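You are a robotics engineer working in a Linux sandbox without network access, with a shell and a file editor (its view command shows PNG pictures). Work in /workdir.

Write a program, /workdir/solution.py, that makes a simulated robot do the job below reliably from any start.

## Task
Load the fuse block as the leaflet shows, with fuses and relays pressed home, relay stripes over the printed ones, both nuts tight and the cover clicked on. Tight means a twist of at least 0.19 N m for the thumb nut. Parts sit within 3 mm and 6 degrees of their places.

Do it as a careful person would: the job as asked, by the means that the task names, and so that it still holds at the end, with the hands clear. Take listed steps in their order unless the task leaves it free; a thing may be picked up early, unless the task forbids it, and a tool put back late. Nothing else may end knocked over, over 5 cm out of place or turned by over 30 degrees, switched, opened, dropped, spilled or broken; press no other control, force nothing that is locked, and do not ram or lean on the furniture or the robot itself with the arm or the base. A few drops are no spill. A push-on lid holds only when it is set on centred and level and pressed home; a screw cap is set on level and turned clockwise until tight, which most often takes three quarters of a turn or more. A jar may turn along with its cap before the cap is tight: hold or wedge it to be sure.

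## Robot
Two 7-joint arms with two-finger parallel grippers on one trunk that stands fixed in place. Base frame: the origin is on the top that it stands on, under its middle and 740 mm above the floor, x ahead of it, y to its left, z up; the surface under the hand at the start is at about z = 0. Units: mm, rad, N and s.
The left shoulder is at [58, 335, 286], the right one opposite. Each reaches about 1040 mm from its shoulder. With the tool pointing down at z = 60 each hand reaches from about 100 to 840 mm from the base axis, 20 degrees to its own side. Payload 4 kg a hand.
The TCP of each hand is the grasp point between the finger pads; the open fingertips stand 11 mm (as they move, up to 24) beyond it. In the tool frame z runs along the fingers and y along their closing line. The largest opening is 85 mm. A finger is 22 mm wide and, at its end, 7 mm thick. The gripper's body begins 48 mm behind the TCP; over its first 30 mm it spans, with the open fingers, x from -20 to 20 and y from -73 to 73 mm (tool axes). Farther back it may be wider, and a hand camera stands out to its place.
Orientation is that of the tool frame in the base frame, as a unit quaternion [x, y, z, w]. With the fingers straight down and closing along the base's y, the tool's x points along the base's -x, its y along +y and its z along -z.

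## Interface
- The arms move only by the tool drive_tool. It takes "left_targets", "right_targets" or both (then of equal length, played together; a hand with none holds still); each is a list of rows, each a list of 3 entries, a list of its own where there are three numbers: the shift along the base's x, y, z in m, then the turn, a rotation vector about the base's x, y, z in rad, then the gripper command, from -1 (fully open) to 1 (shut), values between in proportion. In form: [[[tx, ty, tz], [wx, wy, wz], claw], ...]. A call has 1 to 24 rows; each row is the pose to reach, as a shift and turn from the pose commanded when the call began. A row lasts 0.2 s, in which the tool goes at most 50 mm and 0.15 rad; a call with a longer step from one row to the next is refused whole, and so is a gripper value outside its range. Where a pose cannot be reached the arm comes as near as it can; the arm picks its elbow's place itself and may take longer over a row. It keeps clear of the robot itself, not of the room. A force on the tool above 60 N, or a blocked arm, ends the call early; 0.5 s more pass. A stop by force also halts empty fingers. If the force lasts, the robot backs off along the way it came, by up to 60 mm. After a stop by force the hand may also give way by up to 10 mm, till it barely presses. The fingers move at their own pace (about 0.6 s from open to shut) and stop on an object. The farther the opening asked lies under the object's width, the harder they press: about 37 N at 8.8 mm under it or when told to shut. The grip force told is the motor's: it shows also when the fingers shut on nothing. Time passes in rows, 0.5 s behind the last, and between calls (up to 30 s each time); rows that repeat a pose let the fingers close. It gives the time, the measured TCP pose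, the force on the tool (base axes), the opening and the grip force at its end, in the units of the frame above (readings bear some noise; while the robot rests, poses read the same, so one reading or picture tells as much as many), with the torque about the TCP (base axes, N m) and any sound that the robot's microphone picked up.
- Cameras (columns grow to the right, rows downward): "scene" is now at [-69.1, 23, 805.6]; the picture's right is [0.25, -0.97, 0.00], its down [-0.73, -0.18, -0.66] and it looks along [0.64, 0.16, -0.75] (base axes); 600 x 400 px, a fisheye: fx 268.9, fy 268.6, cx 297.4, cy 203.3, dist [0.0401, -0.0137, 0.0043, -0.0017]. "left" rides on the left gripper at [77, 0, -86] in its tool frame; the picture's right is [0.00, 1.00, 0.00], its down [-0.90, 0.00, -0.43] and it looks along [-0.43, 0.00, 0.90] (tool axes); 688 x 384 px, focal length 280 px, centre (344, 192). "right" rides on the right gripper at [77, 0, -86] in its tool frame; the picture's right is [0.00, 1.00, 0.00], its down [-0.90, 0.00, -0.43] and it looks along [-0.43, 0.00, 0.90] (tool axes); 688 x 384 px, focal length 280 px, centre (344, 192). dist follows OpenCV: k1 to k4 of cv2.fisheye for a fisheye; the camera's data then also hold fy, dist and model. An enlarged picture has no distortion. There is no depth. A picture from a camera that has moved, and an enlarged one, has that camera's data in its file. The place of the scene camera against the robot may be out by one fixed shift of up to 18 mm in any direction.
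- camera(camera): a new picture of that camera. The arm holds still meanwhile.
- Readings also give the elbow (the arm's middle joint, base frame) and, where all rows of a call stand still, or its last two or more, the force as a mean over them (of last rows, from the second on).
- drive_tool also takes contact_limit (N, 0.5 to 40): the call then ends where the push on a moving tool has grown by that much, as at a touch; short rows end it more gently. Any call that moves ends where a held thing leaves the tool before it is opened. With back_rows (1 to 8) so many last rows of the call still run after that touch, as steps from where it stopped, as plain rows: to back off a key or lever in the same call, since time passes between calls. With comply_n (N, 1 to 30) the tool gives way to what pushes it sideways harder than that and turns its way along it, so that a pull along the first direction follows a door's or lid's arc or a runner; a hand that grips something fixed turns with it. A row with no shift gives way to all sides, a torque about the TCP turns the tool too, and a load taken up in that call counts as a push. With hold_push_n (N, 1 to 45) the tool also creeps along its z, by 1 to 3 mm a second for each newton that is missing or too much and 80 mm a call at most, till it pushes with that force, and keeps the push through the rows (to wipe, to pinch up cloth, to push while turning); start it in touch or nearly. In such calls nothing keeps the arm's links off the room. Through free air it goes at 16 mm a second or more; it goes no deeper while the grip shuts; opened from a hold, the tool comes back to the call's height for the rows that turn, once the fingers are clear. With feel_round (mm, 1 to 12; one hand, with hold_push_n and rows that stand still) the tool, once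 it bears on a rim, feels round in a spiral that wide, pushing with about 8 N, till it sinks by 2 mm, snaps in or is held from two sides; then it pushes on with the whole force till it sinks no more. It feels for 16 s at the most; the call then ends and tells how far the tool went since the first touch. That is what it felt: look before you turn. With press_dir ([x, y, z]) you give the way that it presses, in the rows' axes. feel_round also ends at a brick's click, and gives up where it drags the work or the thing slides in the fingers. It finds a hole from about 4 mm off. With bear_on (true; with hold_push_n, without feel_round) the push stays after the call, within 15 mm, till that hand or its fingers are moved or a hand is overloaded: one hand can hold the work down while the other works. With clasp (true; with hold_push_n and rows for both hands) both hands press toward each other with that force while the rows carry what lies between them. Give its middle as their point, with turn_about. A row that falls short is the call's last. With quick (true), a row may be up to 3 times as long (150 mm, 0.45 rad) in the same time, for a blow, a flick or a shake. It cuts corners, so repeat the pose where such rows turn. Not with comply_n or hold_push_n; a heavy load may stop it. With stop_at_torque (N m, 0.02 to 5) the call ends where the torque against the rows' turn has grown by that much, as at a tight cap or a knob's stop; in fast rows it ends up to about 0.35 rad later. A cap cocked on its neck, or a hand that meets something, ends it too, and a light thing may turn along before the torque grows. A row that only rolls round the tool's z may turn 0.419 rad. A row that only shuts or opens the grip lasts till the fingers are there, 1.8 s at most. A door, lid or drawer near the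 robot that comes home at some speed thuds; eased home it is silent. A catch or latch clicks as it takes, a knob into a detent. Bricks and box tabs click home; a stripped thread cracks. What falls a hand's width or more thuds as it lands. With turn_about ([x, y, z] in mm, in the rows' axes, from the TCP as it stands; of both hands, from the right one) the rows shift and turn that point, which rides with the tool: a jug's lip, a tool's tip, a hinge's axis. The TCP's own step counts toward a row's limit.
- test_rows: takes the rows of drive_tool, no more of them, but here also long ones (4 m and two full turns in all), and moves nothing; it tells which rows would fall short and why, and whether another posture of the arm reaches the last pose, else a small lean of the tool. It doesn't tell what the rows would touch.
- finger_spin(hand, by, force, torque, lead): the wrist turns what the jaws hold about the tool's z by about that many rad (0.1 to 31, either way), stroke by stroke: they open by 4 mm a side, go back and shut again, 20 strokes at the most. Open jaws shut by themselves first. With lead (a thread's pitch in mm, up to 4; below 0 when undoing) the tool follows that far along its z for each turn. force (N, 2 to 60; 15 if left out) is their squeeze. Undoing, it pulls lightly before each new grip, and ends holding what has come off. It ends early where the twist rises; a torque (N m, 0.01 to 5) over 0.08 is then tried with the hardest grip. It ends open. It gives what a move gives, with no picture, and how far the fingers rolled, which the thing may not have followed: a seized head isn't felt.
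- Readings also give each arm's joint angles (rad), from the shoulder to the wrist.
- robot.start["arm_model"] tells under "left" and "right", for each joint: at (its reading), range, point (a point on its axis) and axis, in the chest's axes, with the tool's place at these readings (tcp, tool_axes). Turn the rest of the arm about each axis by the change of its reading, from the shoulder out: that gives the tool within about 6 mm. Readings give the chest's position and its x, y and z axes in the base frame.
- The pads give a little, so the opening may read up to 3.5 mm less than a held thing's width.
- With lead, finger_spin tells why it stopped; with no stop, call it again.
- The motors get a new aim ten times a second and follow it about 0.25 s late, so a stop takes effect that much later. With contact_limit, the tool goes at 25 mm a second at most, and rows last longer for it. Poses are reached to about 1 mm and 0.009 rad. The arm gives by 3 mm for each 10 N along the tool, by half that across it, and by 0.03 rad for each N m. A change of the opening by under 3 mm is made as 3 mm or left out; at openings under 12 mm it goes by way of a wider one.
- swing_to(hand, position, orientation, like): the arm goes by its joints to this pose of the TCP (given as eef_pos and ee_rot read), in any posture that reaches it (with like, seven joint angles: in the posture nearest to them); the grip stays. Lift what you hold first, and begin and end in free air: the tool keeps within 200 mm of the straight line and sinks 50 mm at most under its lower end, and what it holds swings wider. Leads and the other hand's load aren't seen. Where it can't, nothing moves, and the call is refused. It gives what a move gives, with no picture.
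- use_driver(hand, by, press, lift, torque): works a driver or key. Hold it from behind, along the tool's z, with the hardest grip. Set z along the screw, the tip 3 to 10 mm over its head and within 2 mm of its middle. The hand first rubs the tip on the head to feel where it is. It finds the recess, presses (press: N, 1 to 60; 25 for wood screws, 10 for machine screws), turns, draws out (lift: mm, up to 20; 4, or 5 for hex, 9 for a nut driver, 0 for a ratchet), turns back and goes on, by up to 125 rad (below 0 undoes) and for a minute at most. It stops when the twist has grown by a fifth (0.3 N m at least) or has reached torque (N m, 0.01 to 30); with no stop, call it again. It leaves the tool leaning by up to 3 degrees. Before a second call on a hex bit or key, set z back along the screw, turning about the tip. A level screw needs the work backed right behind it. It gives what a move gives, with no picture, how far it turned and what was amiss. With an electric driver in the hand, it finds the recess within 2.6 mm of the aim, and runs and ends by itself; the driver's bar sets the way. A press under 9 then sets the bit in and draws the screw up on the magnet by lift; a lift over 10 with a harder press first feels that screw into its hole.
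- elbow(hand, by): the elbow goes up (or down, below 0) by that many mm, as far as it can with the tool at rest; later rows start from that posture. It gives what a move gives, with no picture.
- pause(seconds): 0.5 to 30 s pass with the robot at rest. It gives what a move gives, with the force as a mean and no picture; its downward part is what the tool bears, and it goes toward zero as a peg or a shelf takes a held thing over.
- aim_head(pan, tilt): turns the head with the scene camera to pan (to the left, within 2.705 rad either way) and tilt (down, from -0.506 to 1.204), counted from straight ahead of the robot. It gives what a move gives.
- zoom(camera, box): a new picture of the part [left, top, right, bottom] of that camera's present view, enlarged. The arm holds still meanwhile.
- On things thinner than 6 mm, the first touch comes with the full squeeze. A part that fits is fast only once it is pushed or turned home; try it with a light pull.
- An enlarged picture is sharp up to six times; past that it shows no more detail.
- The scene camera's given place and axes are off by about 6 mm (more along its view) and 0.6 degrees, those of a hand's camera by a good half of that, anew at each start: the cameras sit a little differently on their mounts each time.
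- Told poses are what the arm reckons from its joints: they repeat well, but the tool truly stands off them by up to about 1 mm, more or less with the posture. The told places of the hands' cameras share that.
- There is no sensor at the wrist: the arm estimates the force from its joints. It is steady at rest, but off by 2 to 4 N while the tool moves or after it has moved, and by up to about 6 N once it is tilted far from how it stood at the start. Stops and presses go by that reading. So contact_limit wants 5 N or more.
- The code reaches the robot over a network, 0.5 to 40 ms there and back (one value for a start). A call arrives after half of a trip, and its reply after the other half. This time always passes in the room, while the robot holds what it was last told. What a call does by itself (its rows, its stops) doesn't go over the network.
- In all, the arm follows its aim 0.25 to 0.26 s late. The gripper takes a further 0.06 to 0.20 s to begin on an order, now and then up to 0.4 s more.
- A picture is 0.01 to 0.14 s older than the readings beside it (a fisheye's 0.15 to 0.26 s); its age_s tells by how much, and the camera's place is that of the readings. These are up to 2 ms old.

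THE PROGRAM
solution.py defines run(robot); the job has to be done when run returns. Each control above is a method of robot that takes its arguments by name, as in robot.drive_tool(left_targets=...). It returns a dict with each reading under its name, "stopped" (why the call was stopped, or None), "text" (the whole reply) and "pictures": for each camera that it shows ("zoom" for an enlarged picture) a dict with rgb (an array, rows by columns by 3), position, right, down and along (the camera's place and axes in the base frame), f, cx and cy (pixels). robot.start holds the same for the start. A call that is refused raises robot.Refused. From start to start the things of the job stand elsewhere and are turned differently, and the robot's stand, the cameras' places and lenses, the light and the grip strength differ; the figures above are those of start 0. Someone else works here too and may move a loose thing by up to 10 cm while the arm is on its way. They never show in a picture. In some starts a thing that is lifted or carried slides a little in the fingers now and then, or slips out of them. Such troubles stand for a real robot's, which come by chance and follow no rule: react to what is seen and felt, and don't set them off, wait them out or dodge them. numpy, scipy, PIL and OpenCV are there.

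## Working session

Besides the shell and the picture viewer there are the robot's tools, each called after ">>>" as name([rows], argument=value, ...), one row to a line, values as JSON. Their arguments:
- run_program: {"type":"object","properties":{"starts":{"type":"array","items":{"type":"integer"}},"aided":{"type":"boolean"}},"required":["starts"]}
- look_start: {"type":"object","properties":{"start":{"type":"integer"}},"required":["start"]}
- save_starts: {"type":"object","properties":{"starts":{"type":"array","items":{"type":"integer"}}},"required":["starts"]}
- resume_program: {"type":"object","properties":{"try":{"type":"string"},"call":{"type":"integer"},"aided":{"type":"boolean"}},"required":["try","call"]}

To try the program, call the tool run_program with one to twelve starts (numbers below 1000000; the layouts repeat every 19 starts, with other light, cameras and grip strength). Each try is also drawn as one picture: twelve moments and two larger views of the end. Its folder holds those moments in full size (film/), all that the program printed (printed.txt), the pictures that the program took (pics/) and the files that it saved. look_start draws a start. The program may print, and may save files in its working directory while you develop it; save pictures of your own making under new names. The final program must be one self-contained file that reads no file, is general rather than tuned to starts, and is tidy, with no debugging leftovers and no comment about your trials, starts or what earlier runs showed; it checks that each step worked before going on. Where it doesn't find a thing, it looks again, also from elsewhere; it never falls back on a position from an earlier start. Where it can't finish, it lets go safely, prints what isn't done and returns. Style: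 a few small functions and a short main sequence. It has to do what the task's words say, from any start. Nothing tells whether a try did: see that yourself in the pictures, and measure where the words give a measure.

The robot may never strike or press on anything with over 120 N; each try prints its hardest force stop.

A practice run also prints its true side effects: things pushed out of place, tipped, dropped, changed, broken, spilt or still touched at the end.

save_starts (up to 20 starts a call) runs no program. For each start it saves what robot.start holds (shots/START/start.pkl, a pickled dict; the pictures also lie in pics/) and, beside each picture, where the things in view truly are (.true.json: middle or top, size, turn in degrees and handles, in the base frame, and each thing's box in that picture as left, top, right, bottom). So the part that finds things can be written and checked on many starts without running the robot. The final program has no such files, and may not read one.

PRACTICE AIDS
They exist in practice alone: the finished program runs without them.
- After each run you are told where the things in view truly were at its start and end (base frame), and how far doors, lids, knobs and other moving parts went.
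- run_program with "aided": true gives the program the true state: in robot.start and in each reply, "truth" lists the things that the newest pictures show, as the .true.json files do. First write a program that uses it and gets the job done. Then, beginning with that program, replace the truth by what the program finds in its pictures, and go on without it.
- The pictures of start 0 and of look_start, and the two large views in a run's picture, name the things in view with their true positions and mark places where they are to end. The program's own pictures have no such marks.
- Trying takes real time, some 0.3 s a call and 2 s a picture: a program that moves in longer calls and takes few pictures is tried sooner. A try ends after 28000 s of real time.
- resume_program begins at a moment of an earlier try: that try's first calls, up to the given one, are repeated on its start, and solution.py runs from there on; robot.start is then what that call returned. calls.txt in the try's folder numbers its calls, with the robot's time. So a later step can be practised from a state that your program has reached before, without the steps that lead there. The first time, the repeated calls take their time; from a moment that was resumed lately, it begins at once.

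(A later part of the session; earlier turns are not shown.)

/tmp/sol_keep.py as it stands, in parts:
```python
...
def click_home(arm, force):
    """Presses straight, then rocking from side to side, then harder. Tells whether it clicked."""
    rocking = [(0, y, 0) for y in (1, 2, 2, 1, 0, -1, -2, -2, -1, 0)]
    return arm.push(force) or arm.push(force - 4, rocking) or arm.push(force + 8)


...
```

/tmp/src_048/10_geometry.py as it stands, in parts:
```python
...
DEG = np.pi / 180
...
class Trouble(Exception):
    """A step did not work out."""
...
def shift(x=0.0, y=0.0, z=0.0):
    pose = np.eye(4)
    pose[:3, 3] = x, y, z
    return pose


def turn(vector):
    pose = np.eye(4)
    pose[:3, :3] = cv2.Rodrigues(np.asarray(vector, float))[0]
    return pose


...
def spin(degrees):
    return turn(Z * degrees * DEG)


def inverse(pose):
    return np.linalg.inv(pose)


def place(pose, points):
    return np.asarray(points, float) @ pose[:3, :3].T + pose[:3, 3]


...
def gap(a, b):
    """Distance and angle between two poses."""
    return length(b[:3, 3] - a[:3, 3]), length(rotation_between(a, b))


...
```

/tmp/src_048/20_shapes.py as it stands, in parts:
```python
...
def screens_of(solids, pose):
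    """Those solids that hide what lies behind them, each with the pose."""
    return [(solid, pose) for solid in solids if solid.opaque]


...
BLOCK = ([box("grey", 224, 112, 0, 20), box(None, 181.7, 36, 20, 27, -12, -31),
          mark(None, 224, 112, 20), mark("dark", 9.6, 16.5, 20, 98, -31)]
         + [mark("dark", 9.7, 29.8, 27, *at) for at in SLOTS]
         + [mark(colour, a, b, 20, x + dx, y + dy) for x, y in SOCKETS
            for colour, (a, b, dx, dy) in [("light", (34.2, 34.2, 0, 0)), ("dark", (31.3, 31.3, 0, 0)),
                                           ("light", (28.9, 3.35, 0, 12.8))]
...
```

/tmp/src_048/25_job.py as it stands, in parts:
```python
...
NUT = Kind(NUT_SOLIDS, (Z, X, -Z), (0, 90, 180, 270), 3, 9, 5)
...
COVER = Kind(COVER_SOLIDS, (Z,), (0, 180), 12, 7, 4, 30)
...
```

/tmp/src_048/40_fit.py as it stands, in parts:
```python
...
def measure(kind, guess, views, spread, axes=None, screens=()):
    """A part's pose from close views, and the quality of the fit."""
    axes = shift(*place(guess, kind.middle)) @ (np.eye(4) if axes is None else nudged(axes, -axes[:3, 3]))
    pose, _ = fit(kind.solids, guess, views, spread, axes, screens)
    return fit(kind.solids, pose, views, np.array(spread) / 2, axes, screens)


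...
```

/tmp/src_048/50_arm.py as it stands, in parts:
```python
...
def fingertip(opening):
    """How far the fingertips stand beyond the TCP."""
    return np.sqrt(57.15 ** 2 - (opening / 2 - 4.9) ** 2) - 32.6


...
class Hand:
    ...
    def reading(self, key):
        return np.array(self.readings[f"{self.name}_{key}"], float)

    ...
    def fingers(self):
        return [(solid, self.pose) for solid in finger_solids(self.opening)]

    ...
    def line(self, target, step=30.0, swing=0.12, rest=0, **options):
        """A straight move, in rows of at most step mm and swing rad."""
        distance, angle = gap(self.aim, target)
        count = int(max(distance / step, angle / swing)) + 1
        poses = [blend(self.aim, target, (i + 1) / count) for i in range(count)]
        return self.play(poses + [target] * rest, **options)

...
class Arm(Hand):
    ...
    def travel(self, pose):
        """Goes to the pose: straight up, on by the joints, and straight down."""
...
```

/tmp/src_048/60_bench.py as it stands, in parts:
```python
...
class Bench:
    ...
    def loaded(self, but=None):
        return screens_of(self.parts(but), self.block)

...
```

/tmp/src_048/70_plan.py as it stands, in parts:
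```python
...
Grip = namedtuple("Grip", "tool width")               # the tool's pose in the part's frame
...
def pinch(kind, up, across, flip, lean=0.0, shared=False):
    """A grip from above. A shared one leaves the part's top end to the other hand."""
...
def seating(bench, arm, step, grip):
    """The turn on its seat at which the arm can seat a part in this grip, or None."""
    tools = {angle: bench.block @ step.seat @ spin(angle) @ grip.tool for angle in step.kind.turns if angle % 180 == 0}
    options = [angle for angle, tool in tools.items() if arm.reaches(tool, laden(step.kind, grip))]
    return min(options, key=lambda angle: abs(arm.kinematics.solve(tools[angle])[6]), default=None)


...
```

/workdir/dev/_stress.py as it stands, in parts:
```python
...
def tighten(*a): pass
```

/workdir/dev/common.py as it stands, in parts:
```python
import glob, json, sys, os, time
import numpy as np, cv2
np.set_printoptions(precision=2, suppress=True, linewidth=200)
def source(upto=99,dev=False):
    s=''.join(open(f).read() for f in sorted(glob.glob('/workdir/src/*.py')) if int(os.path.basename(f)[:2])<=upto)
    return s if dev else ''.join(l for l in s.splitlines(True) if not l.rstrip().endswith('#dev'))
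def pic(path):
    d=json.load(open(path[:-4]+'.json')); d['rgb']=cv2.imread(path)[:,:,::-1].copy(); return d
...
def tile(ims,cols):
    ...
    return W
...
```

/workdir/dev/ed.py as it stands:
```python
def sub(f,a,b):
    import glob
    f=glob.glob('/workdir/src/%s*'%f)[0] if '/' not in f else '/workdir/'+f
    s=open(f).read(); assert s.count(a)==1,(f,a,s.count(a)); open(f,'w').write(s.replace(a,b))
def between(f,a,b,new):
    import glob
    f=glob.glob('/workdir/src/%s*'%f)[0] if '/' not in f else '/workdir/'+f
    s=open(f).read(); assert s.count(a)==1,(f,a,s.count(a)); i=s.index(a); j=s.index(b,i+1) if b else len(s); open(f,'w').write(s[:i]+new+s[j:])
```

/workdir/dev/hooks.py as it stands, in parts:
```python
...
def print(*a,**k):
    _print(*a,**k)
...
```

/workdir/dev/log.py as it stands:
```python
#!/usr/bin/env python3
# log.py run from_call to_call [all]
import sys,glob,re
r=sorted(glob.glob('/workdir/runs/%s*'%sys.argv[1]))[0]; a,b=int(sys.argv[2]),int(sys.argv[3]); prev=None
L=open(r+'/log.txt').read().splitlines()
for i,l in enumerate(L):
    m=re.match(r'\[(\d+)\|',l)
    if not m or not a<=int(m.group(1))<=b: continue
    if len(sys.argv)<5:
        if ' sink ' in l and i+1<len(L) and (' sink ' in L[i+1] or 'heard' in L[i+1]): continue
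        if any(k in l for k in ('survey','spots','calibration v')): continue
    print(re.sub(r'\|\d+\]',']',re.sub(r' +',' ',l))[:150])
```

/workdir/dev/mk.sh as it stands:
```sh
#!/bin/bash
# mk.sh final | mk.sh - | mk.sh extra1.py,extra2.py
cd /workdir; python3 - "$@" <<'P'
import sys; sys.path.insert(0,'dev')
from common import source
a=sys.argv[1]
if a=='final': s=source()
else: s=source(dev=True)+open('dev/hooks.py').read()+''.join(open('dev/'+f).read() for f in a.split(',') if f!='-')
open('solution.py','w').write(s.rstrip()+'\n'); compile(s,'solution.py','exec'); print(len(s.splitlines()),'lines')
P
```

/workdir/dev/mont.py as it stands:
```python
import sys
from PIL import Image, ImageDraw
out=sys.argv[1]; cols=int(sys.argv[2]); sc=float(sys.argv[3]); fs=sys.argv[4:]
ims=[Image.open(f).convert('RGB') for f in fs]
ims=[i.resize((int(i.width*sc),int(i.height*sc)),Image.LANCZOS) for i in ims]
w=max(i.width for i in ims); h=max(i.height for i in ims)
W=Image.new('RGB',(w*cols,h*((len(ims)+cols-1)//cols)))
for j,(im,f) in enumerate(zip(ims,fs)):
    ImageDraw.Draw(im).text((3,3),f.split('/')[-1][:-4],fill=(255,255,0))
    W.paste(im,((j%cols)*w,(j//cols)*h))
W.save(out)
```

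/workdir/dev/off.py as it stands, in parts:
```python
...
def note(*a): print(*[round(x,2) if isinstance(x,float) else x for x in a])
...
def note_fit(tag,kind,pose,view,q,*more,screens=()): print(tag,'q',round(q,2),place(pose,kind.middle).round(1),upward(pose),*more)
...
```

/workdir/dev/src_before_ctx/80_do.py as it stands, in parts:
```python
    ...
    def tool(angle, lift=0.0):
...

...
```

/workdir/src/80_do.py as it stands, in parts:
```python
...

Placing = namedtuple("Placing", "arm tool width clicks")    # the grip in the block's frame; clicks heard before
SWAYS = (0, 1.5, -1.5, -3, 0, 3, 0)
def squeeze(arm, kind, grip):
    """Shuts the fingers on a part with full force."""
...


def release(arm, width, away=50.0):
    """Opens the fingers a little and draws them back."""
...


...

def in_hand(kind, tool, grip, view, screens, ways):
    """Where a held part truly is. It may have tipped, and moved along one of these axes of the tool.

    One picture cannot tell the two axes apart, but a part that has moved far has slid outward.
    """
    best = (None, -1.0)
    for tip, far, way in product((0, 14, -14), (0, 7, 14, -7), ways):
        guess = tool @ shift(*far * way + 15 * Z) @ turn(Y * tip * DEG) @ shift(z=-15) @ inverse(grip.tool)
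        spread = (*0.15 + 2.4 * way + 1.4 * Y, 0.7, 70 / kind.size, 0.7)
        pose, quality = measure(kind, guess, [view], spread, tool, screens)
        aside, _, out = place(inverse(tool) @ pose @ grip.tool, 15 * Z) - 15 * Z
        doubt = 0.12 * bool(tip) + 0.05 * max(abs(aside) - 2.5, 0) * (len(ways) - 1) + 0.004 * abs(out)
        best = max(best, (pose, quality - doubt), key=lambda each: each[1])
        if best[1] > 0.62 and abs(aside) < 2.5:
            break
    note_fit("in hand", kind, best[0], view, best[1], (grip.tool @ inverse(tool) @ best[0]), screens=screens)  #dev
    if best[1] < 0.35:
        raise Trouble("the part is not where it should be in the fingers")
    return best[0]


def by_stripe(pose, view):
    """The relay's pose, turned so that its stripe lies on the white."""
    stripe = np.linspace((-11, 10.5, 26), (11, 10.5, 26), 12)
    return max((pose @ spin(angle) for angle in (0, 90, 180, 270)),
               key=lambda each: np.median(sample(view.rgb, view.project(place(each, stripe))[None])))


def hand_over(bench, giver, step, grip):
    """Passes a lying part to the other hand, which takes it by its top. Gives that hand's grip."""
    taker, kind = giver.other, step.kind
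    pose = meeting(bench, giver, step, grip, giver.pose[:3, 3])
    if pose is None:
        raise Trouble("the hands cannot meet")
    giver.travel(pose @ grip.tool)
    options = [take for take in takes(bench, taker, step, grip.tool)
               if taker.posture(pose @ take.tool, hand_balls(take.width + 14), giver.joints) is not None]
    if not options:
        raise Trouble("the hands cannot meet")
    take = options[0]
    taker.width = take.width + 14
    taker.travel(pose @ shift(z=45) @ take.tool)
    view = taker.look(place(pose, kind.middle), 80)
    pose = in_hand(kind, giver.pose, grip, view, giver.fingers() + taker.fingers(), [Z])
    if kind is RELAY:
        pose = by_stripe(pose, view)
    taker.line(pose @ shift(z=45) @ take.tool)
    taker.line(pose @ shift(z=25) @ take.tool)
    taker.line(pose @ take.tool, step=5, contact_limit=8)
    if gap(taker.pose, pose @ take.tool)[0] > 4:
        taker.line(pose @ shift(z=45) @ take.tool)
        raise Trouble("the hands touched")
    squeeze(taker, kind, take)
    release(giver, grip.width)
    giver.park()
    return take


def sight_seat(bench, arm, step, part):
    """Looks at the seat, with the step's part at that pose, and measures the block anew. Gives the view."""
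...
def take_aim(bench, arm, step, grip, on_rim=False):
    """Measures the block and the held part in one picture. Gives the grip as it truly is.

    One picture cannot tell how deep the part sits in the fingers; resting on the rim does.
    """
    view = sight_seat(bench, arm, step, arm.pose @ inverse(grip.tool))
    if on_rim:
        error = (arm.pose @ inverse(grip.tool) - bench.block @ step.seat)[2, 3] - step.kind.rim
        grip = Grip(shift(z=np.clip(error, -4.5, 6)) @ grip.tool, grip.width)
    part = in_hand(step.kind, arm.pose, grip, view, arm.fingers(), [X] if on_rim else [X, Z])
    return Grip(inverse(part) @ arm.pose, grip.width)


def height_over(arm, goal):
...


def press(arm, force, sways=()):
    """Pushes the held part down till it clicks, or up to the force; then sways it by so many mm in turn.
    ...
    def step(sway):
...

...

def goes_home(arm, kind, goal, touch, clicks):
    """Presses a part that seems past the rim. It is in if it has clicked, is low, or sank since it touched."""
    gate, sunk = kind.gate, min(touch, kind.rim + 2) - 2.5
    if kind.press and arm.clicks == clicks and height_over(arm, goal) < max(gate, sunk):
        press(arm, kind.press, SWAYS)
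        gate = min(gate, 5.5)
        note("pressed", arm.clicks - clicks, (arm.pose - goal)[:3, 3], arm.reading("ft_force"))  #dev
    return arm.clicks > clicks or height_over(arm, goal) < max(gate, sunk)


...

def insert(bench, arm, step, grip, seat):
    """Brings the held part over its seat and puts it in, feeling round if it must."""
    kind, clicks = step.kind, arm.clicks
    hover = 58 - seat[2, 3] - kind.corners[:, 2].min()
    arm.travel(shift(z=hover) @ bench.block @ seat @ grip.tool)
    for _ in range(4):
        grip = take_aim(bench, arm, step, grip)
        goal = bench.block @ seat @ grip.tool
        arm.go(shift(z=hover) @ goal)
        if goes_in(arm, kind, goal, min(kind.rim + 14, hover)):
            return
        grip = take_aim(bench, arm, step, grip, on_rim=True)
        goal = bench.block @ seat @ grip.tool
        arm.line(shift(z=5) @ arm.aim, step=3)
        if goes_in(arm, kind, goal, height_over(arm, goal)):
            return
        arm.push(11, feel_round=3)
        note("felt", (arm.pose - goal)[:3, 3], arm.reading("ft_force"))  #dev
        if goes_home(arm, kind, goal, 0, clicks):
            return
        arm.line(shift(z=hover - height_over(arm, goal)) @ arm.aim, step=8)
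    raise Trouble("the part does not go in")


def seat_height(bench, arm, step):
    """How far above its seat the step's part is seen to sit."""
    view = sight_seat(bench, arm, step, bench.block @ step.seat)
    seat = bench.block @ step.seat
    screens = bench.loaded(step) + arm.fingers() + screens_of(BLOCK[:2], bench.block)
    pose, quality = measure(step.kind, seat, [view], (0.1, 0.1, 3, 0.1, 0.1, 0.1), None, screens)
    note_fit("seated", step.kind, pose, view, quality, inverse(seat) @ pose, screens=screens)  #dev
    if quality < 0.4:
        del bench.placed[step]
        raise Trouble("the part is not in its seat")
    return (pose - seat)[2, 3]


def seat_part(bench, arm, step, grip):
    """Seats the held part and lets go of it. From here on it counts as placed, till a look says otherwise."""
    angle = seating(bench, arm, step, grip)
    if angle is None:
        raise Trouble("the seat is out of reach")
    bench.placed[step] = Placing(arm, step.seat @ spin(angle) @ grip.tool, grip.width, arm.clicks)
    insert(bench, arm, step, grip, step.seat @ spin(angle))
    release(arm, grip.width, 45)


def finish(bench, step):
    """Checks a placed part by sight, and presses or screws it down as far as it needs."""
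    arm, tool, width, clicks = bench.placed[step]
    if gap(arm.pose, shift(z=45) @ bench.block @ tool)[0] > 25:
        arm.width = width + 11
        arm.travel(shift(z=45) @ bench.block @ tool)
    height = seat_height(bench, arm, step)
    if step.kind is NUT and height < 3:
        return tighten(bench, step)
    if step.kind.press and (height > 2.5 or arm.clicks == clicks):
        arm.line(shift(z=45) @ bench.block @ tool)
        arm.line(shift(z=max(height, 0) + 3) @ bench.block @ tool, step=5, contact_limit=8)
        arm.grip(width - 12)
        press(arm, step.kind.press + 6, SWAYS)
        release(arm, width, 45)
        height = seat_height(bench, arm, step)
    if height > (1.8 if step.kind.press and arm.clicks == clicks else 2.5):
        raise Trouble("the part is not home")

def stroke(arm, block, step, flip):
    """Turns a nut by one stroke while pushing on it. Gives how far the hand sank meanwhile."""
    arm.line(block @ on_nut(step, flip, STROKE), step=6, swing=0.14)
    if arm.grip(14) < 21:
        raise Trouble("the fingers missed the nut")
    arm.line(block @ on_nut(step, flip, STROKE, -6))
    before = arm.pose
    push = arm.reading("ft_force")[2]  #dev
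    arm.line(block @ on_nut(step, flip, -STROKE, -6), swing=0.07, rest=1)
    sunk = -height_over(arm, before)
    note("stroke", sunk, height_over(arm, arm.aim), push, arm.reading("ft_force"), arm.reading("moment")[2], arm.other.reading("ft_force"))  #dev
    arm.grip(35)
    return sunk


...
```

```bash
cd /workdir && PYTHONPATH=dev python3 - <<'P'
from ed import *
between('80','def in_hand(','def by_stripe(','''def in_hand(kind, tool, grip, view, screens, ways):
    """Where a held part truly is. It may have tipped, and moved along one of these axes of the tool.

    One picture can hardly tell the axes apart, but a part that has moved far has slid outward.
    """
    best = (None, -1.0)
    for tip, far, way in product((0, 14, -14), (0, 7, 14, -7), ways):
        guess = tool @ shift(*far * way + 15 * Z) @ turn(Y * tip * DEG) @ shift(z=-15) @ inverse(grip.tool)
        spread = (*0.15 + 2.4 * way + 1.4 * Y, 0.7, 70 / kind.size, 0.7)
        pose, quality = measure(kind, guess, [view], spread, tool, screens)
        aside, _, out = np.abs(place(inverse(tool) @ pose @ grip.tool, 15 * Z) - 15 * Z)
        doubt = 0.12 * bool(tip) + 0.01 * min(out, 8) + 0.05 * max(aside - 3.5, 0) * (len(ways) - 1)
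        best = max(best, (pose, quality - doubt), key=lambda each: each[1])
        if best[1] > 0.62 and aside < 4:
            break
    note_fit("in hand", kind, best[0], view, best[1], (grip.tool @ inverse(tool) @ best[0]), screens=screens)  #dev
    if best[1] < 0.35:
        raise Trouble("the part is not where it should be in the fingers")
    return best[0]


''')
sub('80','''    squeeze(taker, kind, take)
    release(giver, grip.width)
''','''    note("take", (inverse(pose @ take.tool) @ taker.pose)[:3, 3])  #dev
    take = Grip(inverse(pose) @ taker.pose, take.width)
    squeeze(taker, kind, take)
    release(giver, grip.width)
''')
sub('80','''    part = in_hand(step.kind, arm.pose, grip, view, arm.fingers(), [X] if on_rim else [X, Z])
    return Grip(inverse(part) @ arm.pose, grip.width)
''','''    tool = inverse(in_hand(step.kind, arm.pose, grip, view, arm.fingers(), [X] if on_rim else [X, Z])) @ arm.pose
    if step.kind.press and place(tool, fingertip(grip.width) * Z)[2] > step.kind.corners[:, 2].max() - 5:
        raise Trouble("the part has slid too far out of the fingers")
    return Grip(tool, grip.width)
''')
between('80','def goes_home(','def insert(','''def click_home(arm, force):
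    clicks = arm.clicks
    press(arm, force, SWAYS)
    note("pressed", arm.clicks - clicks, (arm.pose - click_home.goal)[:3, 3], arm.reading("ft_force"))  #dev
    if arm.clicks == clicks:
        raise Trouble("the part does not click home")


def goes_home(arm, kind, goal, touch, clicks):
    """Tells whether the part is in. One that is low, or has sunk since it touched, is past the rim."""
    past_rim = height_over(arm, goal) < max(kind.gate, min(touch, kind.rim + 2) - 2.5)
    click_home.goal = goal  #dev
    if past_rim and kind.press and arm.clicks == clicks:
        click_home(arm, kind.press)
    return past_rim or arm.clicks > clicks


def goes_in(arm, kind, goal, start):
    """Lowers the part from the start height and pushes it. Tells whether it is in."""
    clicks = arm.clicks
    arm.line(shift(z=start) @ goal, step=4, rest=1, contact_limit=9)
    if height_over(arm, goal) < start + 4:
        arm.line(shift(z=-3) @ goal, step=2, contact_limit=6)
    touch = height_over(arm, goal)
    if 2 < touch < start + 4:
        press(arm, 11)
    note("touch", touch, (arm.pose - goal)[:3, 3], arm.reading("ft_force"))  #dev
    if height_over(arm, goal) > kind.rim + 9:
        raise Trouble("something lies in the way")
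    return goes_home(arm, kind, goal, touch, clicks)


''')
between('80','def seat_height(','def stroke(','''def seat_height(bench, arm, step):
    """How far above its seat the step's part is seen to sit. One that is half way in may lean."""
    view = sight_seat(bench, arm, step, bench.block @ step.seat)
    kind, seat = step.kind, bench.block @ step.seat
    screens = bench.loaded(step) + arm.fingers() + screens_of(BLOCK[:2], bench.block)
    pose, quality = measure(kind, seat, [view], (0.1, 0.1, 3, 0.1, 0.1, 0.1), None, screens)
    if quality < 0.5:
        guesses = [seat @ shift(z=-6) @ turn(Y * tip * DEG) @ shift(z=12) for tip in (0, 12, -12, 24, -24)]
        leaning = [measure(kind, guess, [view], (1, 1, 0.2, 1, 4, 1), seat, screens) for guess in guesses]
        pose, quality = max([(pose, quality)] + [(each, share - 0.2) for each, share in leaning], key=lambda each: each[1])
    note_fit("seated", kind, pose, view, quality, inverse(seat) @ pose, screens=screens)  #dev
    if quality < 0.4:
        del bench.placed[step]
        bench.lost.append(seat[:3, 3] * (1, 1, 0))
        raise Trouble("the part is not in its seat")
    return (pose - seat)[2, 3]


def seat_part(bench, arm, step, grip):
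    """Seats the held part and lets go of it. From here on it counts as placed, till a look says otherwise."""
    angle = seating(bench, arm, step, grip)
    if angle is None:
        raise Trouble("the seat is out of reach")
    seat = step.seat @ spin(angle)
    bench.placed[step] = Placing(arm, seat, pinch(step.kind, Z, Y, np.sign(grip.tool[0, 0])), arm.clicks)
    insert(bench, arm, step, grip, seat)
    release(arm, grip.width, 45)


def finish(bench, step):
    """Checks a placed part by sight. One that is not in is gripped anew, to be pressed home or taken out."""
    arm, seat, grip, clicks = bench.placed[step]
    kind, above = step.kind, shift(z=45) @ seat @ grip.tool
    if gap(arm.pose, bench.block @ above)[0] > 25:
        arm.width = grip.width + 11
        arm.travel(bench.block @ above)
    height = seat_height(bench, arm, step)
    if arm.clicks == clicks and (kind.press or height > 3):
        placing = bench.placed.pop(step)
        arm.line(bench.block @ above)
        arm.line(shift(z=max(height, 0) - 44) @ bench.block @ above, step=5, contact_limit=8)
        squeeze(arm, kind, grip)
        if not kind.press:
            raise Trouble("the part is stuck half way")
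        click_home.goal = bench.block @ seat @ grip.tool  #dev
        click_home(arm, kind.press + 6)
        bench.placed[step] = placing
        release(arm, grip.width, 45)
        height = seat_height(bench, arm, step)
    if height > 4:
        raise Trouble("the part is not home")
    if kind is NUT:
        tighten(bench, step)


''')
sub('80','''Placing = namedtuple("Placing", "arm tool width clicks")    # the grip in the block's frame; clicks heard before''','''Placing = namedtuple("Placing", "arm seat grip clicks")    # with the clicks that the arm had heard before''')
P
grep -n "placed\[" src/* dev/_*.py | head; cat dev/_stress.py
```

```text
src/80_do.py:261:        del bench.placed[step]
src/80_do.py:273:    bench.placed[step] = Placing(arm, seat, pinch(step.kind, Z, Y, np.sign(grip.tool[0, 0])), arm.clicks)
src/80_do.py:280:    arm, seat, grip, clicks = bench.placed[step]
src/80_do.py:295:        bench.placed[step] = placing

_R={'rng':None,'due':None,'done':set()}
_attempt,_travel=attempt,Arm.travel
def attempt(bench, step):
    if _R['rng'] is None: _R['rng']=np.random.default_rng(int(abs(bench.offset).sum()*1000))
    _R['due']=None
    if step not in _R['done']:
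        _R['done'].add(step)
        if _R['rng'].random() < (0.25 if 'fuse ' in step.name[3:] else 0.7): _R['due']=int(_R['rng'].integers(1,3)) if step.kind.tips>10 and step.kind not in (COVER,PULLER) else 1
    return _attempt(bench, step)
def _t(arm, pose):
    if len(arm.load) and _R['due']:
        _R['due']-=1
        if not _R['due']:
            share=_R['rng'].choice([0.25,0.5,0.75,0.9,1.0])
            if share==1: _travel(arm,pose)
            else:
                path=joint_path([arm.joints,*arm.route(arm.kinematics.solve(raised(pose,arm.shape)))],0.03)
                _travel(arm,arm.kinematics.forward(path[int(share*(len(path)-1))])[0])
            arm.grip(arm.opening+25); raise Trouble('DROPPED at %s share %s'%(arm.pose[:3,3].round(),share))
    return _travel(arm,pose)
Arm.travel=_t
def tighten(*a): pass
```

```bash
cd /workdir && PYTHONPATH=dev python3 - <<'P'
from ed import *
sub('80','''Placing(arm, seat, pinch(step.kind, Z, Y, np.sign(grip.tool[0, 0])), arm.clicks)''','''Placing(arm, seat, grip, arm.clicks)''')
P
cat > dev/_jam.py <<'P'

_R={'rng':None,'due':None,'done':set()}
_attempt,_goes_in,_squeeze=attempt,goes_in,squeeze
def attempt(bench, step):
    if _R['rng'] is None: _R['rng']=np.random.default_rng(int(abs(bench.offset).sum()*1000))
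    _R['due']=None
    if step not in _R['done'] and step.kind is not COVER:
        _R['done'].add(step)
        if _R['rng'].random() < 0.6: _R['due']=str(_R['rng'].choice(['half','rim','aside','shallow'] if step.kind.press else ['rim'])); note('FAULT',step.name,_R['due'])
    return _attempt(bench, step)
def goes_in(arm, kind, goal, start):
    due,_R['due']=_R['due'],None
    if due in('half','rim'):
        off=shift(x=0 if due=='half' else _R['rng'].choice([-3,3]))
        arm.line(shift(z=start)@goal@off,step=4); arm.line(shift(z=2)@goal@off,step=2,contact_limit=6)
        arm.grip(arm.opening+11); raise Trouble('DROPPED %s at %.1f'%(due,height_over(arm,goal)))
    if due=='aside': goal=goal@shift(x=_R['rng'].choice([-2.,2.]),y=_R['rng'].choice([-1.,1.]))
    return _goes_in(arm,kind,goal,start)
def squeeze(arm, kind, grip):
    if _R['due']=='shallow' and len(arm.other.load):
        d=_R['rng'].uniform(3,9); note('shallow by',d); arm.line(arm.aim@shift(z=-d)); _R['due']=None
    _squeeze(arm,kind,grip)
def tighten(*a): pass
P
dev/mk.sh _jam.py
```

```text
1880 lines
```

>>> run_program(starts=[63,67,58,71])

```text
start 63: the program ran to its end; ended at 5241 s after 3315 calls; force stops 0; side effects: none; picture: runs/049_start63/film.png
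truly, at the start (base frame, mm): fuse block middle [339.0, 10.0, 23.0], turned -94.0 degrees; main fuse link middle [392.0, -259.0, 8.0], turned 5.0 degrees; fuse puller middle [465.0, -334.0, 19.0], turned -19.0 degrees; yellow fuse middle [138.0, 8.0, 5.0], turned 84.0 degrees; red fuse middle [360.0, 330.0, 5.0], turned 77.0 degrees; green fuse middle [190.0, 25.0, 5.0], turned -171.0 degrees; blue fuse middle [251.0, 318.0, 5.0], turned 172.0 degrees; yellow fuse middle [489.0, 309.0, 5.0], turned 45.0 degrees; orange fuse middle [123.0, 134.0, 5.0], turned -30.0 degrees; green fuse middle [285.0, 159.0, 5.0], turned -37.0 degrees; red fuse middle [474.0, 212.0, 5.0], turned -11.0 degrees; blue fuse middle [206.0, 133.0, 5.0], turned 60.0 degrees; relay middle [226.0, -247.0, 14.0], turned -152.0 degrees; relay middle [160.0, -216.0, 14.0], turned -48.0 degrees; relay middle [265.0, -313.0, 14.0], turned 88.0 degrees; thumb nut middle [487.0, -214.0, 7.0], turned 116.0 degrees
truly, at the end (base frame, mm): fuse block middle [334.0, 10.0, 23.0], turned -94.0 degrees; main fuse link middle [359.0, -60.0, 36.0], turned 86.0 degrees; fuse puller middle [296.0, -85.0, 25.0], turned 85.0 degrees; yellow fuse middle [311.0, 104.0, 27.0], turned -94.0 degrees; red fuse middle [300.0, -36.0, 27.0], turned -94.0 degrees; green fuse middle [308.0, 64.0, 28.0], turned 86.0 degrees; blue fuse middle [298.0, -56.0, 27.0], turned 86.0 degrees; yellow fuse middle [304.0, 24.0, 27.0], turned -94.0 degrees; orange fuse middle [302.0, 4.0, 27.0], turned 86.0 degrees; green fuse middle [301.0, -16.0, 27.0], turned -94.0 degrees; red fuse middle [309.0, 84.0, 27.0], turned -94.0 degrees; blue fuse middle [306.0, 44.0, 27.0], turned 86.0 degrees; relay middle [371.0, 97.0, 28.0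], turned -94.0 degrees; relay middle [365.0, 13.0, 27.0], turned -95.0 degrees; relay middle [368.0, 55.0, 27.0], turned -95.0 degrees; thumb nut middle [368.0, -14.0, 34.0], turned -126.0 degrees
green fuse 3: the part has slid too far out of the fingers
green fuse 3: the fingers missed the part
yellow fuse 5: DROPPED half at 7.7
orange fuse 6: DROPPED rim at 12.3
orange fuse 6: the part does not click home
relay 1: DROPPED rim at 11.1
relay 1: the part does not click home
relay 2: DROPPED rim at 9.8
relay 2: the part does not click home
main link: DROPPED rim at 16.1
main link: the part is stuck half way
nut 1: DROPPED rim at 7.9
nut 1: the part is not in its seat
nut 2: the part is not in sight
nut 2: the part is not in sight
fuse puller: DROPPED rim at 16.3
fuse puller: the part is not in its seat
fuse puller: the fingers came down on something
fuse puller: the part is stuck half way
Not done: nut 2

start 67: the program ran to its end; ended at 3608 s after 2234 calls; force stops 0; side effects: none; picture: runs/049_start67/film.png
truly, at the start (base frame, mm): fuse block middle [330.0, 120.0, 23.0], turned -90.0 degrees; main fuse link middle [185.0, -166.0, 8.0], turned -82.0 degrees; fuse puller middle [250.0, 23.0, 19.0], turned 180.0 degrees; yellow fuse middle [202.0, 240.0, 5.0], turned 156.0 degrees; red fuse middle [239.0, 154.0, 5.0], turned 102.0 degrees; green fuse middle [192.0, 69.0, 5.0], turned -133.0 degrees; blue fuse middle [403.0, 261.0, 5.0], turned 60.0 degrees; yellow fuse middle [529.0, 402.0, 5.0], turned -35.0 degrees; orange fuse middle [473.0, 253.0, 5.0], turned 81.0 degrees; green fuse middle [488.0, 124.0, 5.0], turned 172.0 degrees; red fuse middle [402.0, 432.0, 5.0], turned -61.0 degrees; blue fuse middle [355.0, 260.0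, 5.0], turned 100.0 degrees; relay middle [141.0, -14.0, 14.0], turned 104.0 degrees; relay middle [166.0, 130.0, 14.0], turned -46.0 degrees; relay middle [471.0, -55.0, 14.0], turned 119.0 degrees; thumb nut middle [202.0, -4.0, 7.0], turned -58.0 degrees
truly, at the end (base frame, mm): fuse block middle [330.0, 113.0, 23.0], turned -88.0 degrees; main fuse link middle [362.0, 47.0, 36.0], turned -88.0 degrees; fuse puller middle [303.0, 14.0, 25.0], turned 93.0 degrees; yellow fuse middle [295.0, 204.0, 27.0], turned 92.0 degrees; red fuse middle [296.0, 184.0, 27.0], turned 92.0 degrees; green fuse middle [297.0, 164.0, 27.0], turned -88.0 degrees; blue fuse middle [298.0, 144.0, 27.0], turned -88.0 degrees; yellow fuse middle [299.0, 124.0, 27.0], turned -88.0 degrees; orange fuse middle [299.0, 104.0, 27.0], turned -88.0 degrees; green fuse middle [300.0, 84.0, 27.0], turned 92.0 degrees; red fuse middle [724.0, 603.0, 5.0], turned -49.0 degrees; blue fuse middle [302.0, 44.0, 27.0], turned -88.0 degrees; relay middle [358.0, 162.0, 28.0], turned -88.0 degrees; relay middle [356.0, 204.0, 27.0], turned -88.0 degrees; relay middle [359.0, 120.0, 28.0], turned -89.0 degrees; thumb nut middle [418.0, 92.0, 7.0], turned 173.0 degrees
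red fuse 2: stopped in row 2 (right hand): the held thing left the tool; the commanded pose is now the measured one
red fuse 2: the fingers missed the part
green fuse 3: stopped (right hand): the held thing left the tool; the commanded pose is now the measured one
green fuse 3: the fingers missed the part
green fuse 7: DROPPED rim at 14.4
green fuse 7: the part is not in its seat
red fuse 8: the fingers missed the part
red fuse 8: the fingers came down on something
red fuse 8: the fingers came down on something
red fuse 8: the fingers missed the part
red fuse 8: the fingers missed the part
red fuse 8: the fingers missed the part
relay 1: stopped in row 6 (right hand): the held thing left the tool; the commanded pose is now the measured one
nut 1: DROPPED rim at 10.4
nut 1: the part is not in its seat
cover: the part does not click home
cover: the part is not in its seat
Not done: red fuse 8

start 58: the program ran to its end; ended at 5698 s after 3646 calls; force stops 0; side effects: none; picture: runs/049_start58/film.png
truly, at the start (base frame, mm): fuse block middle [323.0, -55.0, 23.0], turned -88.0 degrees; main fuse link middle [346.0, -286.0, 8.0], turned -161.0 degrees; fuse puller middle [474.0, -247.0, 19.0], turned 60.0 degrees; yellow fuse middle [254.0, 303.0, 5.0], turned 122.0 degrees; red fuse middle [122.0, 162.0, 5.0], turned 165.0 degrees; green fuse middle [185.0, 1.0, 5.0], turned -8.0 degrees; blue fuse middle [495.0, 240.0, 5.0], turned -37.0 degrees; yellow fuse middle [179.0, 59.0, 5.0], turned -162.0 degrees; orange fuse middle [450.0, 305.0, 5.0], turned 56.0 degrees; green fuse middle [480.0, 178.0, 5.0], turned 104.0 degrees; red fuse middle [106.0, 29.0, 5.0], turned -168.0 degrees; blue fuse middle [326.0, 307.0, 5.0], turned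 -112.0 degrees; relay middle [265.0, -280.0, 14.0], turned 58.0 degrees; relay middle [171.0, -345.0, 14.0], turned 159.0 degrees; relay middle [342.0, -383.0, 14.0], turned 22.0 degrees; thumb nut middle [491.0, -111.0, 7.0], turned 77.0 degrees
truly, at the end (base frame, mm): fuse block middle [356.0, -60.0, 23.0], turned -71.0 degrees; main fuse link middle [406.0, -113.0, 36.0], turned -71.0 degrees; fuse puller middle [359.0, -163.0, 25.0], turned 109.0 degrees; yellow fuse middle [296.0, 16.0, 27.0], turned 109.0 degrees; red fuse middle [303.0, -2.0, 27.0], turned 109.0 degrees; green fuse middle [336.0, -97.0, 27.0], turned -71.0 degrees; blue fuse middle [349.0, -134.0, 28.0], turned -71.0 degrees; yellow fuse middle [323.0, -59.0, 27.0], turned -71.0 degrees; orange fuse middle [330.0, -78.0, 27.0], turned -71.0 degrees; green fuse middle [309.0, -21.0, 27.0], turned 109.0 degrees; red fuse middle [343.0, -116.0, 27.0], turned 109.0 degrees; blue fuse middle [316.0, -40.0, 27.0], turned 109.0 degrees; relay middle [354.0, 34.0, 28.0], turned -71.0 degrees; relay middle [382.0, -44.0, 27.0], turned -70.0 degrees; relay middle [368.0, -5.0, 28.0], turned -71.0 degrees; thumb nut middle [398.0, -90.0, 43.0], turned 171.0 degrees
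green fuse 3: stopped (left hand): the held thing left the tool; the commanded pose is now the measured one
green fuse 3: stopped (left hand): the held thing left the tool; the commanded pose is now the measured one
green fuse 7: DROPPED half at 7.0
relay 2: stopped in row 2 (left hand): the held thing left the tool; the commanded pose is now the measured one
relay 2: stopped in row 6 (right hand): the held thing left the tool; the commanded pose is now the measured one
main link: DROPPED rim at 15.8
main link: the part is stuck half way
nut 2: DROPPED rim at 19.4
nut 2: the part is not in its seat
fuse puller: stopped (right hand): the held thing left the tool; the commanded pose is now the measured one
fuse puller: the part is not in its seat
fuse puller: the fingers came down on something
The fuse block is loaded.

start 71: the program ran to its end; ended at 2064 s after 1226 calls; force stops 0; side effects: none; picture: runs/049_start71/film.png
truly, at the start (base frame, mm): fuse block middle [338.0, 3.0, 23.0], turned -91.0 degrees; main fuse link middle [506.0, -257.0, 8.0], turned 135.0 degrees; yellow fuse middle [468.0, 143.0, 5.0], turned 63.0 degrees; red fuse middle [73.0, 178.0, 5.0], turned -41.0 degrees; green fuse middle [455.0, 206.0, 5.0], turned -176.0 degrees; blue fuse middle [292.0, 161.0, 5.0], turned -17.0 degrees; yellow fuse middle [365.0, 404.0, 5.0], turned 125.0 degrees; orange fuse middle [178.0, 93.0, 5.0], turned -103.0 degrees; green fuse middle [486.0, 285.0, 5.0], turned -32.0 degrees; red fuse middle [402.0, 155.0, 5.0], turned 92.0 degrees; blue fuse middle [502.0, 210.0, 5.0], turned 8.0 degrees; relay middle [172.0, -158.0, 14.0], turned 142.0 degrees; relay middle [225.0, 1.0, 14.0], turned 173.0 degrees; relay middle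 [379.0, -227.0, 16.0], turned 25.0 degrees; thumb nut middle [244.0, -235.0, 7.0], turned 121.0 degrees; thumb nut middle [368.0, -251.0, 7.0], turned 152.0 degrees
truly, at the end (base frame, mm): fuse block middle [333.0, 2.0, 23.0], turned -91.0 degrees; main fuse link middle [361.0, -65.0, 36.0], turned 89.0 degrees; fuse puller middle [300.0, -95.0, 25.0], turned 89.0 degrees; yellow fuse middle [303.0, 95.0, 27.0], turned -91.0 degrees; red fuse middle [301.0, -45.0, 27.0], turned 89.0 degrees; green fuse middle [301.0, -25.0, 27.0], turned -91.0 degrees; blue fuse middle [301.0, -65.0, 27.0], turned -91.0 degrees; yellow fuse middle [302.0, 15.0, 27.0], turned 89.0 degrees; orange fuse middle [302.0, -5.0, 27.0], turned -91.0 degrees; green fuse middle [303.0, 55.0, 27.0], turned -91.0 degrees; red fuse middle [303.0, 75.0, 27.0], turned -91.0 degrees; blue fuse middle [302.0, 35.0, 27.0], turned -91.0 degrees; relay middle [363.0, 50.0, 28.0], turned -91.0 degrees; relay middle [363.0, 8.0, 27.0], turned -91.0 degrees; relay middle [364.0, 92.0, 28.0], turned -91.0 degrees; thumb nut middle [362.0, -40.0, 43.0], turned 19.0 degrees
yellow fuse 5: DROPPED half at 7.6
yellow fuse 5: the part does not click home
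red fuse 8: DROPPED rim at 11.2
red fuse 8: the part does not click home
fuse puller: DROPPED rim at 12.8
fuse puller: the part is stuck half way
The fuse block is loaded.
```

```bash
cd /workdir && grep -h " take " runs/049*/log.txt | python3 -c "
import sys,re,numpy as np
V=np.array([re.findall(r'\[([^\[\]]*)\]',l)[-1].split() for l in sys.stdin],float); print(len(V),V.mean(0),V.std(0),abs(V).max(0))"; grep -n "PLAN red fuse 8\|PRINT" runs/049_start67/log.txt | cut -c1-170; sed -n '/PLAN red fuse 8/,/PLAN blue fuse 9/p' runs/049_start67/log.txt | grep -v "survey\|find\|spots" | cut -c1-170 | head -50
```

```text
60 [-0.048       0.00266667  0.17533333] [0.30061493 0.33109347 0.26819437] [0.74 1.02 0.7 ]
44:[163|280] PRINT red fuse 2: stopped in row 2 (right hand): the held thing left the tool; the commanded pose is now the measured one
49:[179|310] PRINT red fuse 2: the fingers missed the part
84:[297|529] PRINT green fuse 3: stopped (right hand): the held thing left the tool; the commanded pose is now the measured one
89:[312|552] PRINT green fuse 3: the fingers missed the part
185:[688|1124] PRINT green fuse 7: DROPPED rim at 14.4
190:[700|1142] PRINT green fuse 7: the part is not in its seat
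222:[786|1276] PLAN red fuse 8 left w 9.2 m 6 z [-0.   -0.5  -0.87] landing (array([ 260., -200.,   12.]), array([0., 0., 1.]))
224:[798|1298] PRINT red fuse 8: the fingers missed the part
231:[815|1321] PLAN red fuse 8 left w 9.2 m 6 z [-0.   -0.5  -0.87] landing (array([ 260., -200.,   12.]), array([0., 0., 1.]))
234:[828|1349] PRINT red fuse 8: the fingers came down on something
241:[845|1379] PLAN red fuse 8 left w 9.2 m 6 z [-0.   -0.71 -0.71] landing (array([ 260., -200.,   12.]), array([0., 0., 1.]))
243:[856|1399] PRINT red fuse 8: the fingers came down on something
250:[871|1420] PLAN red fuse 8 right w 0 m 0 z [-0.34  0.   -0.94] landing (array([ 182., -450.,   12.]), array([0., 0., 1.]))
252:[879|1435] PRINT red fuse 8: the fingers missed the part
259:[892|1452] PLAN red fuse 8 right w 9.2 m 6 z [ 0.    0.5  -0.87] landing (array([ 260., -200.,   12.]), array([0., 0., 1.]))
261:[899|1469] PRINT red fuse 8: the fingers missed the part
270:[917|1493] PLAN red fuse 8 right w 0 m 0 z [-0.34 -0.   -0.94] landing (array([ 179., -430.,   12.]), array([0., 0., 1.]))
272:[925|1512] PRINT red fuse 8: the fingers missed the part
305:[1015|1699] PRINT relay 1: stopped in row 6 (right hand): the held thing left the tool; the commanded pose is now the measured one
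394:[1302|2207] PRINT nut 1: DROPPED rim at 10.4
399:[1314|2225] PRINT nut 1: the part is not in its seat
656:[2176|3518] PRINT cover: the part does not click home
661:[2193|3552] PRINT cover: the part is not in its seat
677:[2234|3608] PRINT Not done: red fuse 8
[786|1276] PLAN red fuse 8 left w 9.2 m 6 z [-0.   -0.5  -0.87] landing (array([ 260., -200.,   12.]), array([0., 0., 1.]))
[795|1293] pick d099 q 0.87 at [ 241.3 -430.2   23. ] up [0. 0. 1.] 1 [ 0. -0.  1.]
[798|1298] PRINT red fuse 8: the fingers missed the part
[815|1321] examine d101 q 0.73 at [ 238.6 -457.    23. ] up [0. 0. 1.] 134.78 0.55997026 True
[815|1321] PLAN red fuse 8 left w 9.2 m 6 z [-0.   -0.5  -0.87] landing (array([ 260., -200.,   12.]), array([0., 0., 1.]))
[826|1345] pick d102 q 0.59 at [ 241.  -453.    12.9] up [0. 0. 1.] 2 [-0.01 -0.02  1.  ]
[828|1349]   call left drive_tool stopped in row 9 (left hand): CONTACT
[828|1349] PRINT red fuse 8: the fingers came down on something
[845|1379] examine d104 q 0.87 at [ 238.7 -429.8   23. ] up [0. 0. 1.] 97.76 0.37935847 True
[845|1379] PLAN red fuse 8 left w 9.2 m 6 z [-0.   -0.71 -0.71] landing (array([ 260., -200.,   12.]), array([0., 0., 1.]))
[854|1396] pick d105 q 0.86 at [ 241.4 -427.8   23. ] up [0. 0. 1.] 1 [-0.  0.  1.]
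[856|1399] PRINT red fuse 8: the fingers came down on something
[871|1420] examine d107 q 0.84 at [ 238.5 -429.7   23. ] up [0. 0. 1.] 135.26 0.5550263 True
[871|1420] PLAN red fuse 8 right w 0 m 0 z [-0.34  0.   -0.94] landing (array([ 182., -450.,   12.]), array([0., 0., 1.]))
[876|1430] pick d108 q 0.3 at [ 240.  -430.6   30.4] up [0. 0. 1.] 2 [-0.03  0.04  1.  ]
[879|1435] PRINT red fuse 8: the fingers missed the part
[892|1452] examine d110 q 0.74 at [ 238.6 -470.5   23.1] up [0. 0. 1.] 135.61 0.56670964 True
[892|1452] PLAN red fuse 8 right w 9.2 m 6 z [ 0.    0.5  -0.87] landing (array([ 260., -200.,   12.]), array([0., 0., 1.]))
[896|1464] pick d111 q 0.55 at [ 238.1 -472.2   22.9] up [0. 0. 1.] 1 [-0.  0.  1.]
[899|1469] PRINT red fuse 8: the fingers missed the part
[912|1488] examine d113 q 0.62 at [ 238.8 -567.    23. ] up [0. 0. 1.] 109.53 0.41552117 True
[914|1490] located d114 q 0.51 at [ 238.6 -587.4   27.2] up [0. 0. 1.] 131.29 0.46940005 3.98 0.94 [ 0.02 -0.01  1.  ]
[917|1493] examine d115 q 0.85 at [ 238.6 -429.7   23. ] up [0. 0. 1.] 138.62 0.57590306 True
[917|1493] PLAN red fuse 8 right w 0 m 0 z [-0.34 -0.   -0.94] landing (array([ 179., -430.,   12.]), array([0., 0., 1.]))
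[922|1507] pick d116 q 0.56 at [ 238.3 -431.6   16.5] up [0. 0. 1.] 2 [-0.17 -0.02  0.98]
[925|1512] PRINT red fuse 8: the fingers missed the part
[930|1525] FAULT blue fuse 9 rim
[935|1531] examine d118 q 0.92 at [356.3 256.7   4.6] up [1. 0. 0.] 468.14 0.8457832 True
[935|1531] PLAN blue fuse 9 left w 30.0 m 6 z [-0.  0. -1.] landing (array([350., 479.,   5.]), array([1., 0., 0.]))
```

```bash
cd /workdir && R=runs/049_start67; python3 dev/log.py 049_start67 130 320 all | grep -v "survey\|find" | cut -c1-150 | head -60; python3 dev/mont.py pics/m.png 3 0.6 $(ls $R/d09[6-8]* $R/d099* $R/d104* $R/d108* | head -6)
```

```text
[133] spots 495@355,491 394@238,148
[136] examine d014 q 0.99 at [350.2 490.4 4.6] up [1. 0. 0.] 444.01 0.7980017 True
[136] PLAN red fuse 2 left w 30.0 m 6 z [ 0. -0. -1.] landing None
[139] pick d015 q 0.85 at [350. 490.2 4.7] up [1. 0. 0.] 1 [ 1. -0. 0.]
[151] in hand d016 q 0.84 at [438. 480.5 135.6] up [0. 0. 1.] [-2.7 1.7 -0. 0.1 0.9 -0.3]
[154] take [0. 0.76 0.34]
[161] swing refused
[163] call right drive_tool heard: thud | stopped in row 2 (right hand): the held thing left the tool; the commanded pose is now the measured one
[163] PRINT red fuse 2: stopped in row 2 (right hand): the held thing left the tool; the commanded pose is now the measured one
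[176] block d018 q 0.97 [ 0.8 -1.2 0.2 -0. -0.1 0. ]
[176] seated d019 q 0.43 at [297.8 200.4 37.4] up [0. 0. 1.] [ -4.7 0.6 4.8 -0.2 -22.3 0.3]
[179] PRINT red fuse 2: the fingers missed the part
[190] spots
[190] spots 394@238,148
[193] examine d021 q 0.96 at [241. 149.3 4.6] up [1. 0. 0.] 447.47 0.8139461 True
[193] PLAN red fuse 2 right w 34.3 m 6 z [ 0. 0. -1.] landing (array([200., 209., 5.]), array([1., 0., 0.]))
[200] pick d022 q 0.96 at [238.2 147.8 4.7] up [1. 0. 0.] 1 [ 1. -0. -0.]
[216] spots 446@198,221
[220] examine d024 q 0.97 at [196.8 220.2 4.6] up [1. 0. 0.] 436.91 0.803507 True
[220] PLAN red fuse 2 right w 30.0 m 6 z [ 0. 0. -1.] landing None
[223] pick d025 q 0.91 at [196.4 220.3 4.7] up [1. 0. 0.] 1 [1. 0. 0.]
[232] in hand d026 q 0.76 at [320.3 498.2 136.9] up [0. 0. 1.] [-0.8 0.3 0. 0.1 0.8 -0.1]
[235] take [-0.17 0.24 -0.01]
[247] block d027 q 0.98 [-1.2 1.5 -0.2 0.1 0.2 0.6]
[247] in hand d028 q 0.72 at [298. 194.2 81.1] up [0. 0. 1.] [ 1.6 0.2 -0. 0.4 0.5 0.3]
[250] call left drive_tool stopped in row 12 (left hand): CONTACT
[254] touch 6.27 [0.15 0.34 3.57] [1.2 0. 0.7]
[258] call left drive_tool heard: snap
[259] pressed 1 [ 0.05 0.24 -1.33] [0.4 0.1 0.5]
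[262] block d029 q 0.98 [-0.2 -0.3 -0.4 0. 0.2 0.2]
[262] seated d030 q 0.76 at [298.5 193.2 31.9] up [0. 0. 1.] [ 0. 0. -1.1 -0. 0. 0. ]
[262] FAULT green fuse 3 half
[268] spots 480@493,124 474@196,73
[272] examine d032 q 0.96 at [494.5 125.2 4.6] up [1. 0. 0.] 351.21 0.6376968 True
[272] PLAN green fuse 3 left w 30.0 m 6 z [-0. 0. -1.] landing None
[275] pick d033 q 0.93 at [494.4 125.1 4.7] up [1. 0. 0.] 1 [ 1. -0. -0.]
[288] in hand d034 q 0.79 at [194.1 213. 136.6] up [0. 0. 1.] [-1.5 1.8 0. -0.1 1.3 -0.3]
[291] take [ 0.1 -0.52 0.57]
[297] call right swing_to heard: thud | stopped (right hand): the held thing left the tool; the commanded pose is now the measured one
[297] swing off [370.84 158.28 175.44] [345.8 184.5 182.6] [ 1.3 0.6 -0.03 1.75 1.07 0.75 0.53] [ 1.26 0.57 -0.11 1.79 1.14 0.66 0.82]
[297] PRINT green fuse 3: stopped (right hand): the held thing left the tool; the commanded pose is now the measured one
[309] block d036 q 0.97 [ 1.2 -1.1 0.3 -0. -0.1 -0. ]
[309] seated d037 q 0.48 at [297. 178.9 37.5] up [0. 0. 1.] [ -4.2 0.4 4.6 -0.1 -18.8 -0.1]
[312] PRINT green fuse 3: the fingers missed the part
```

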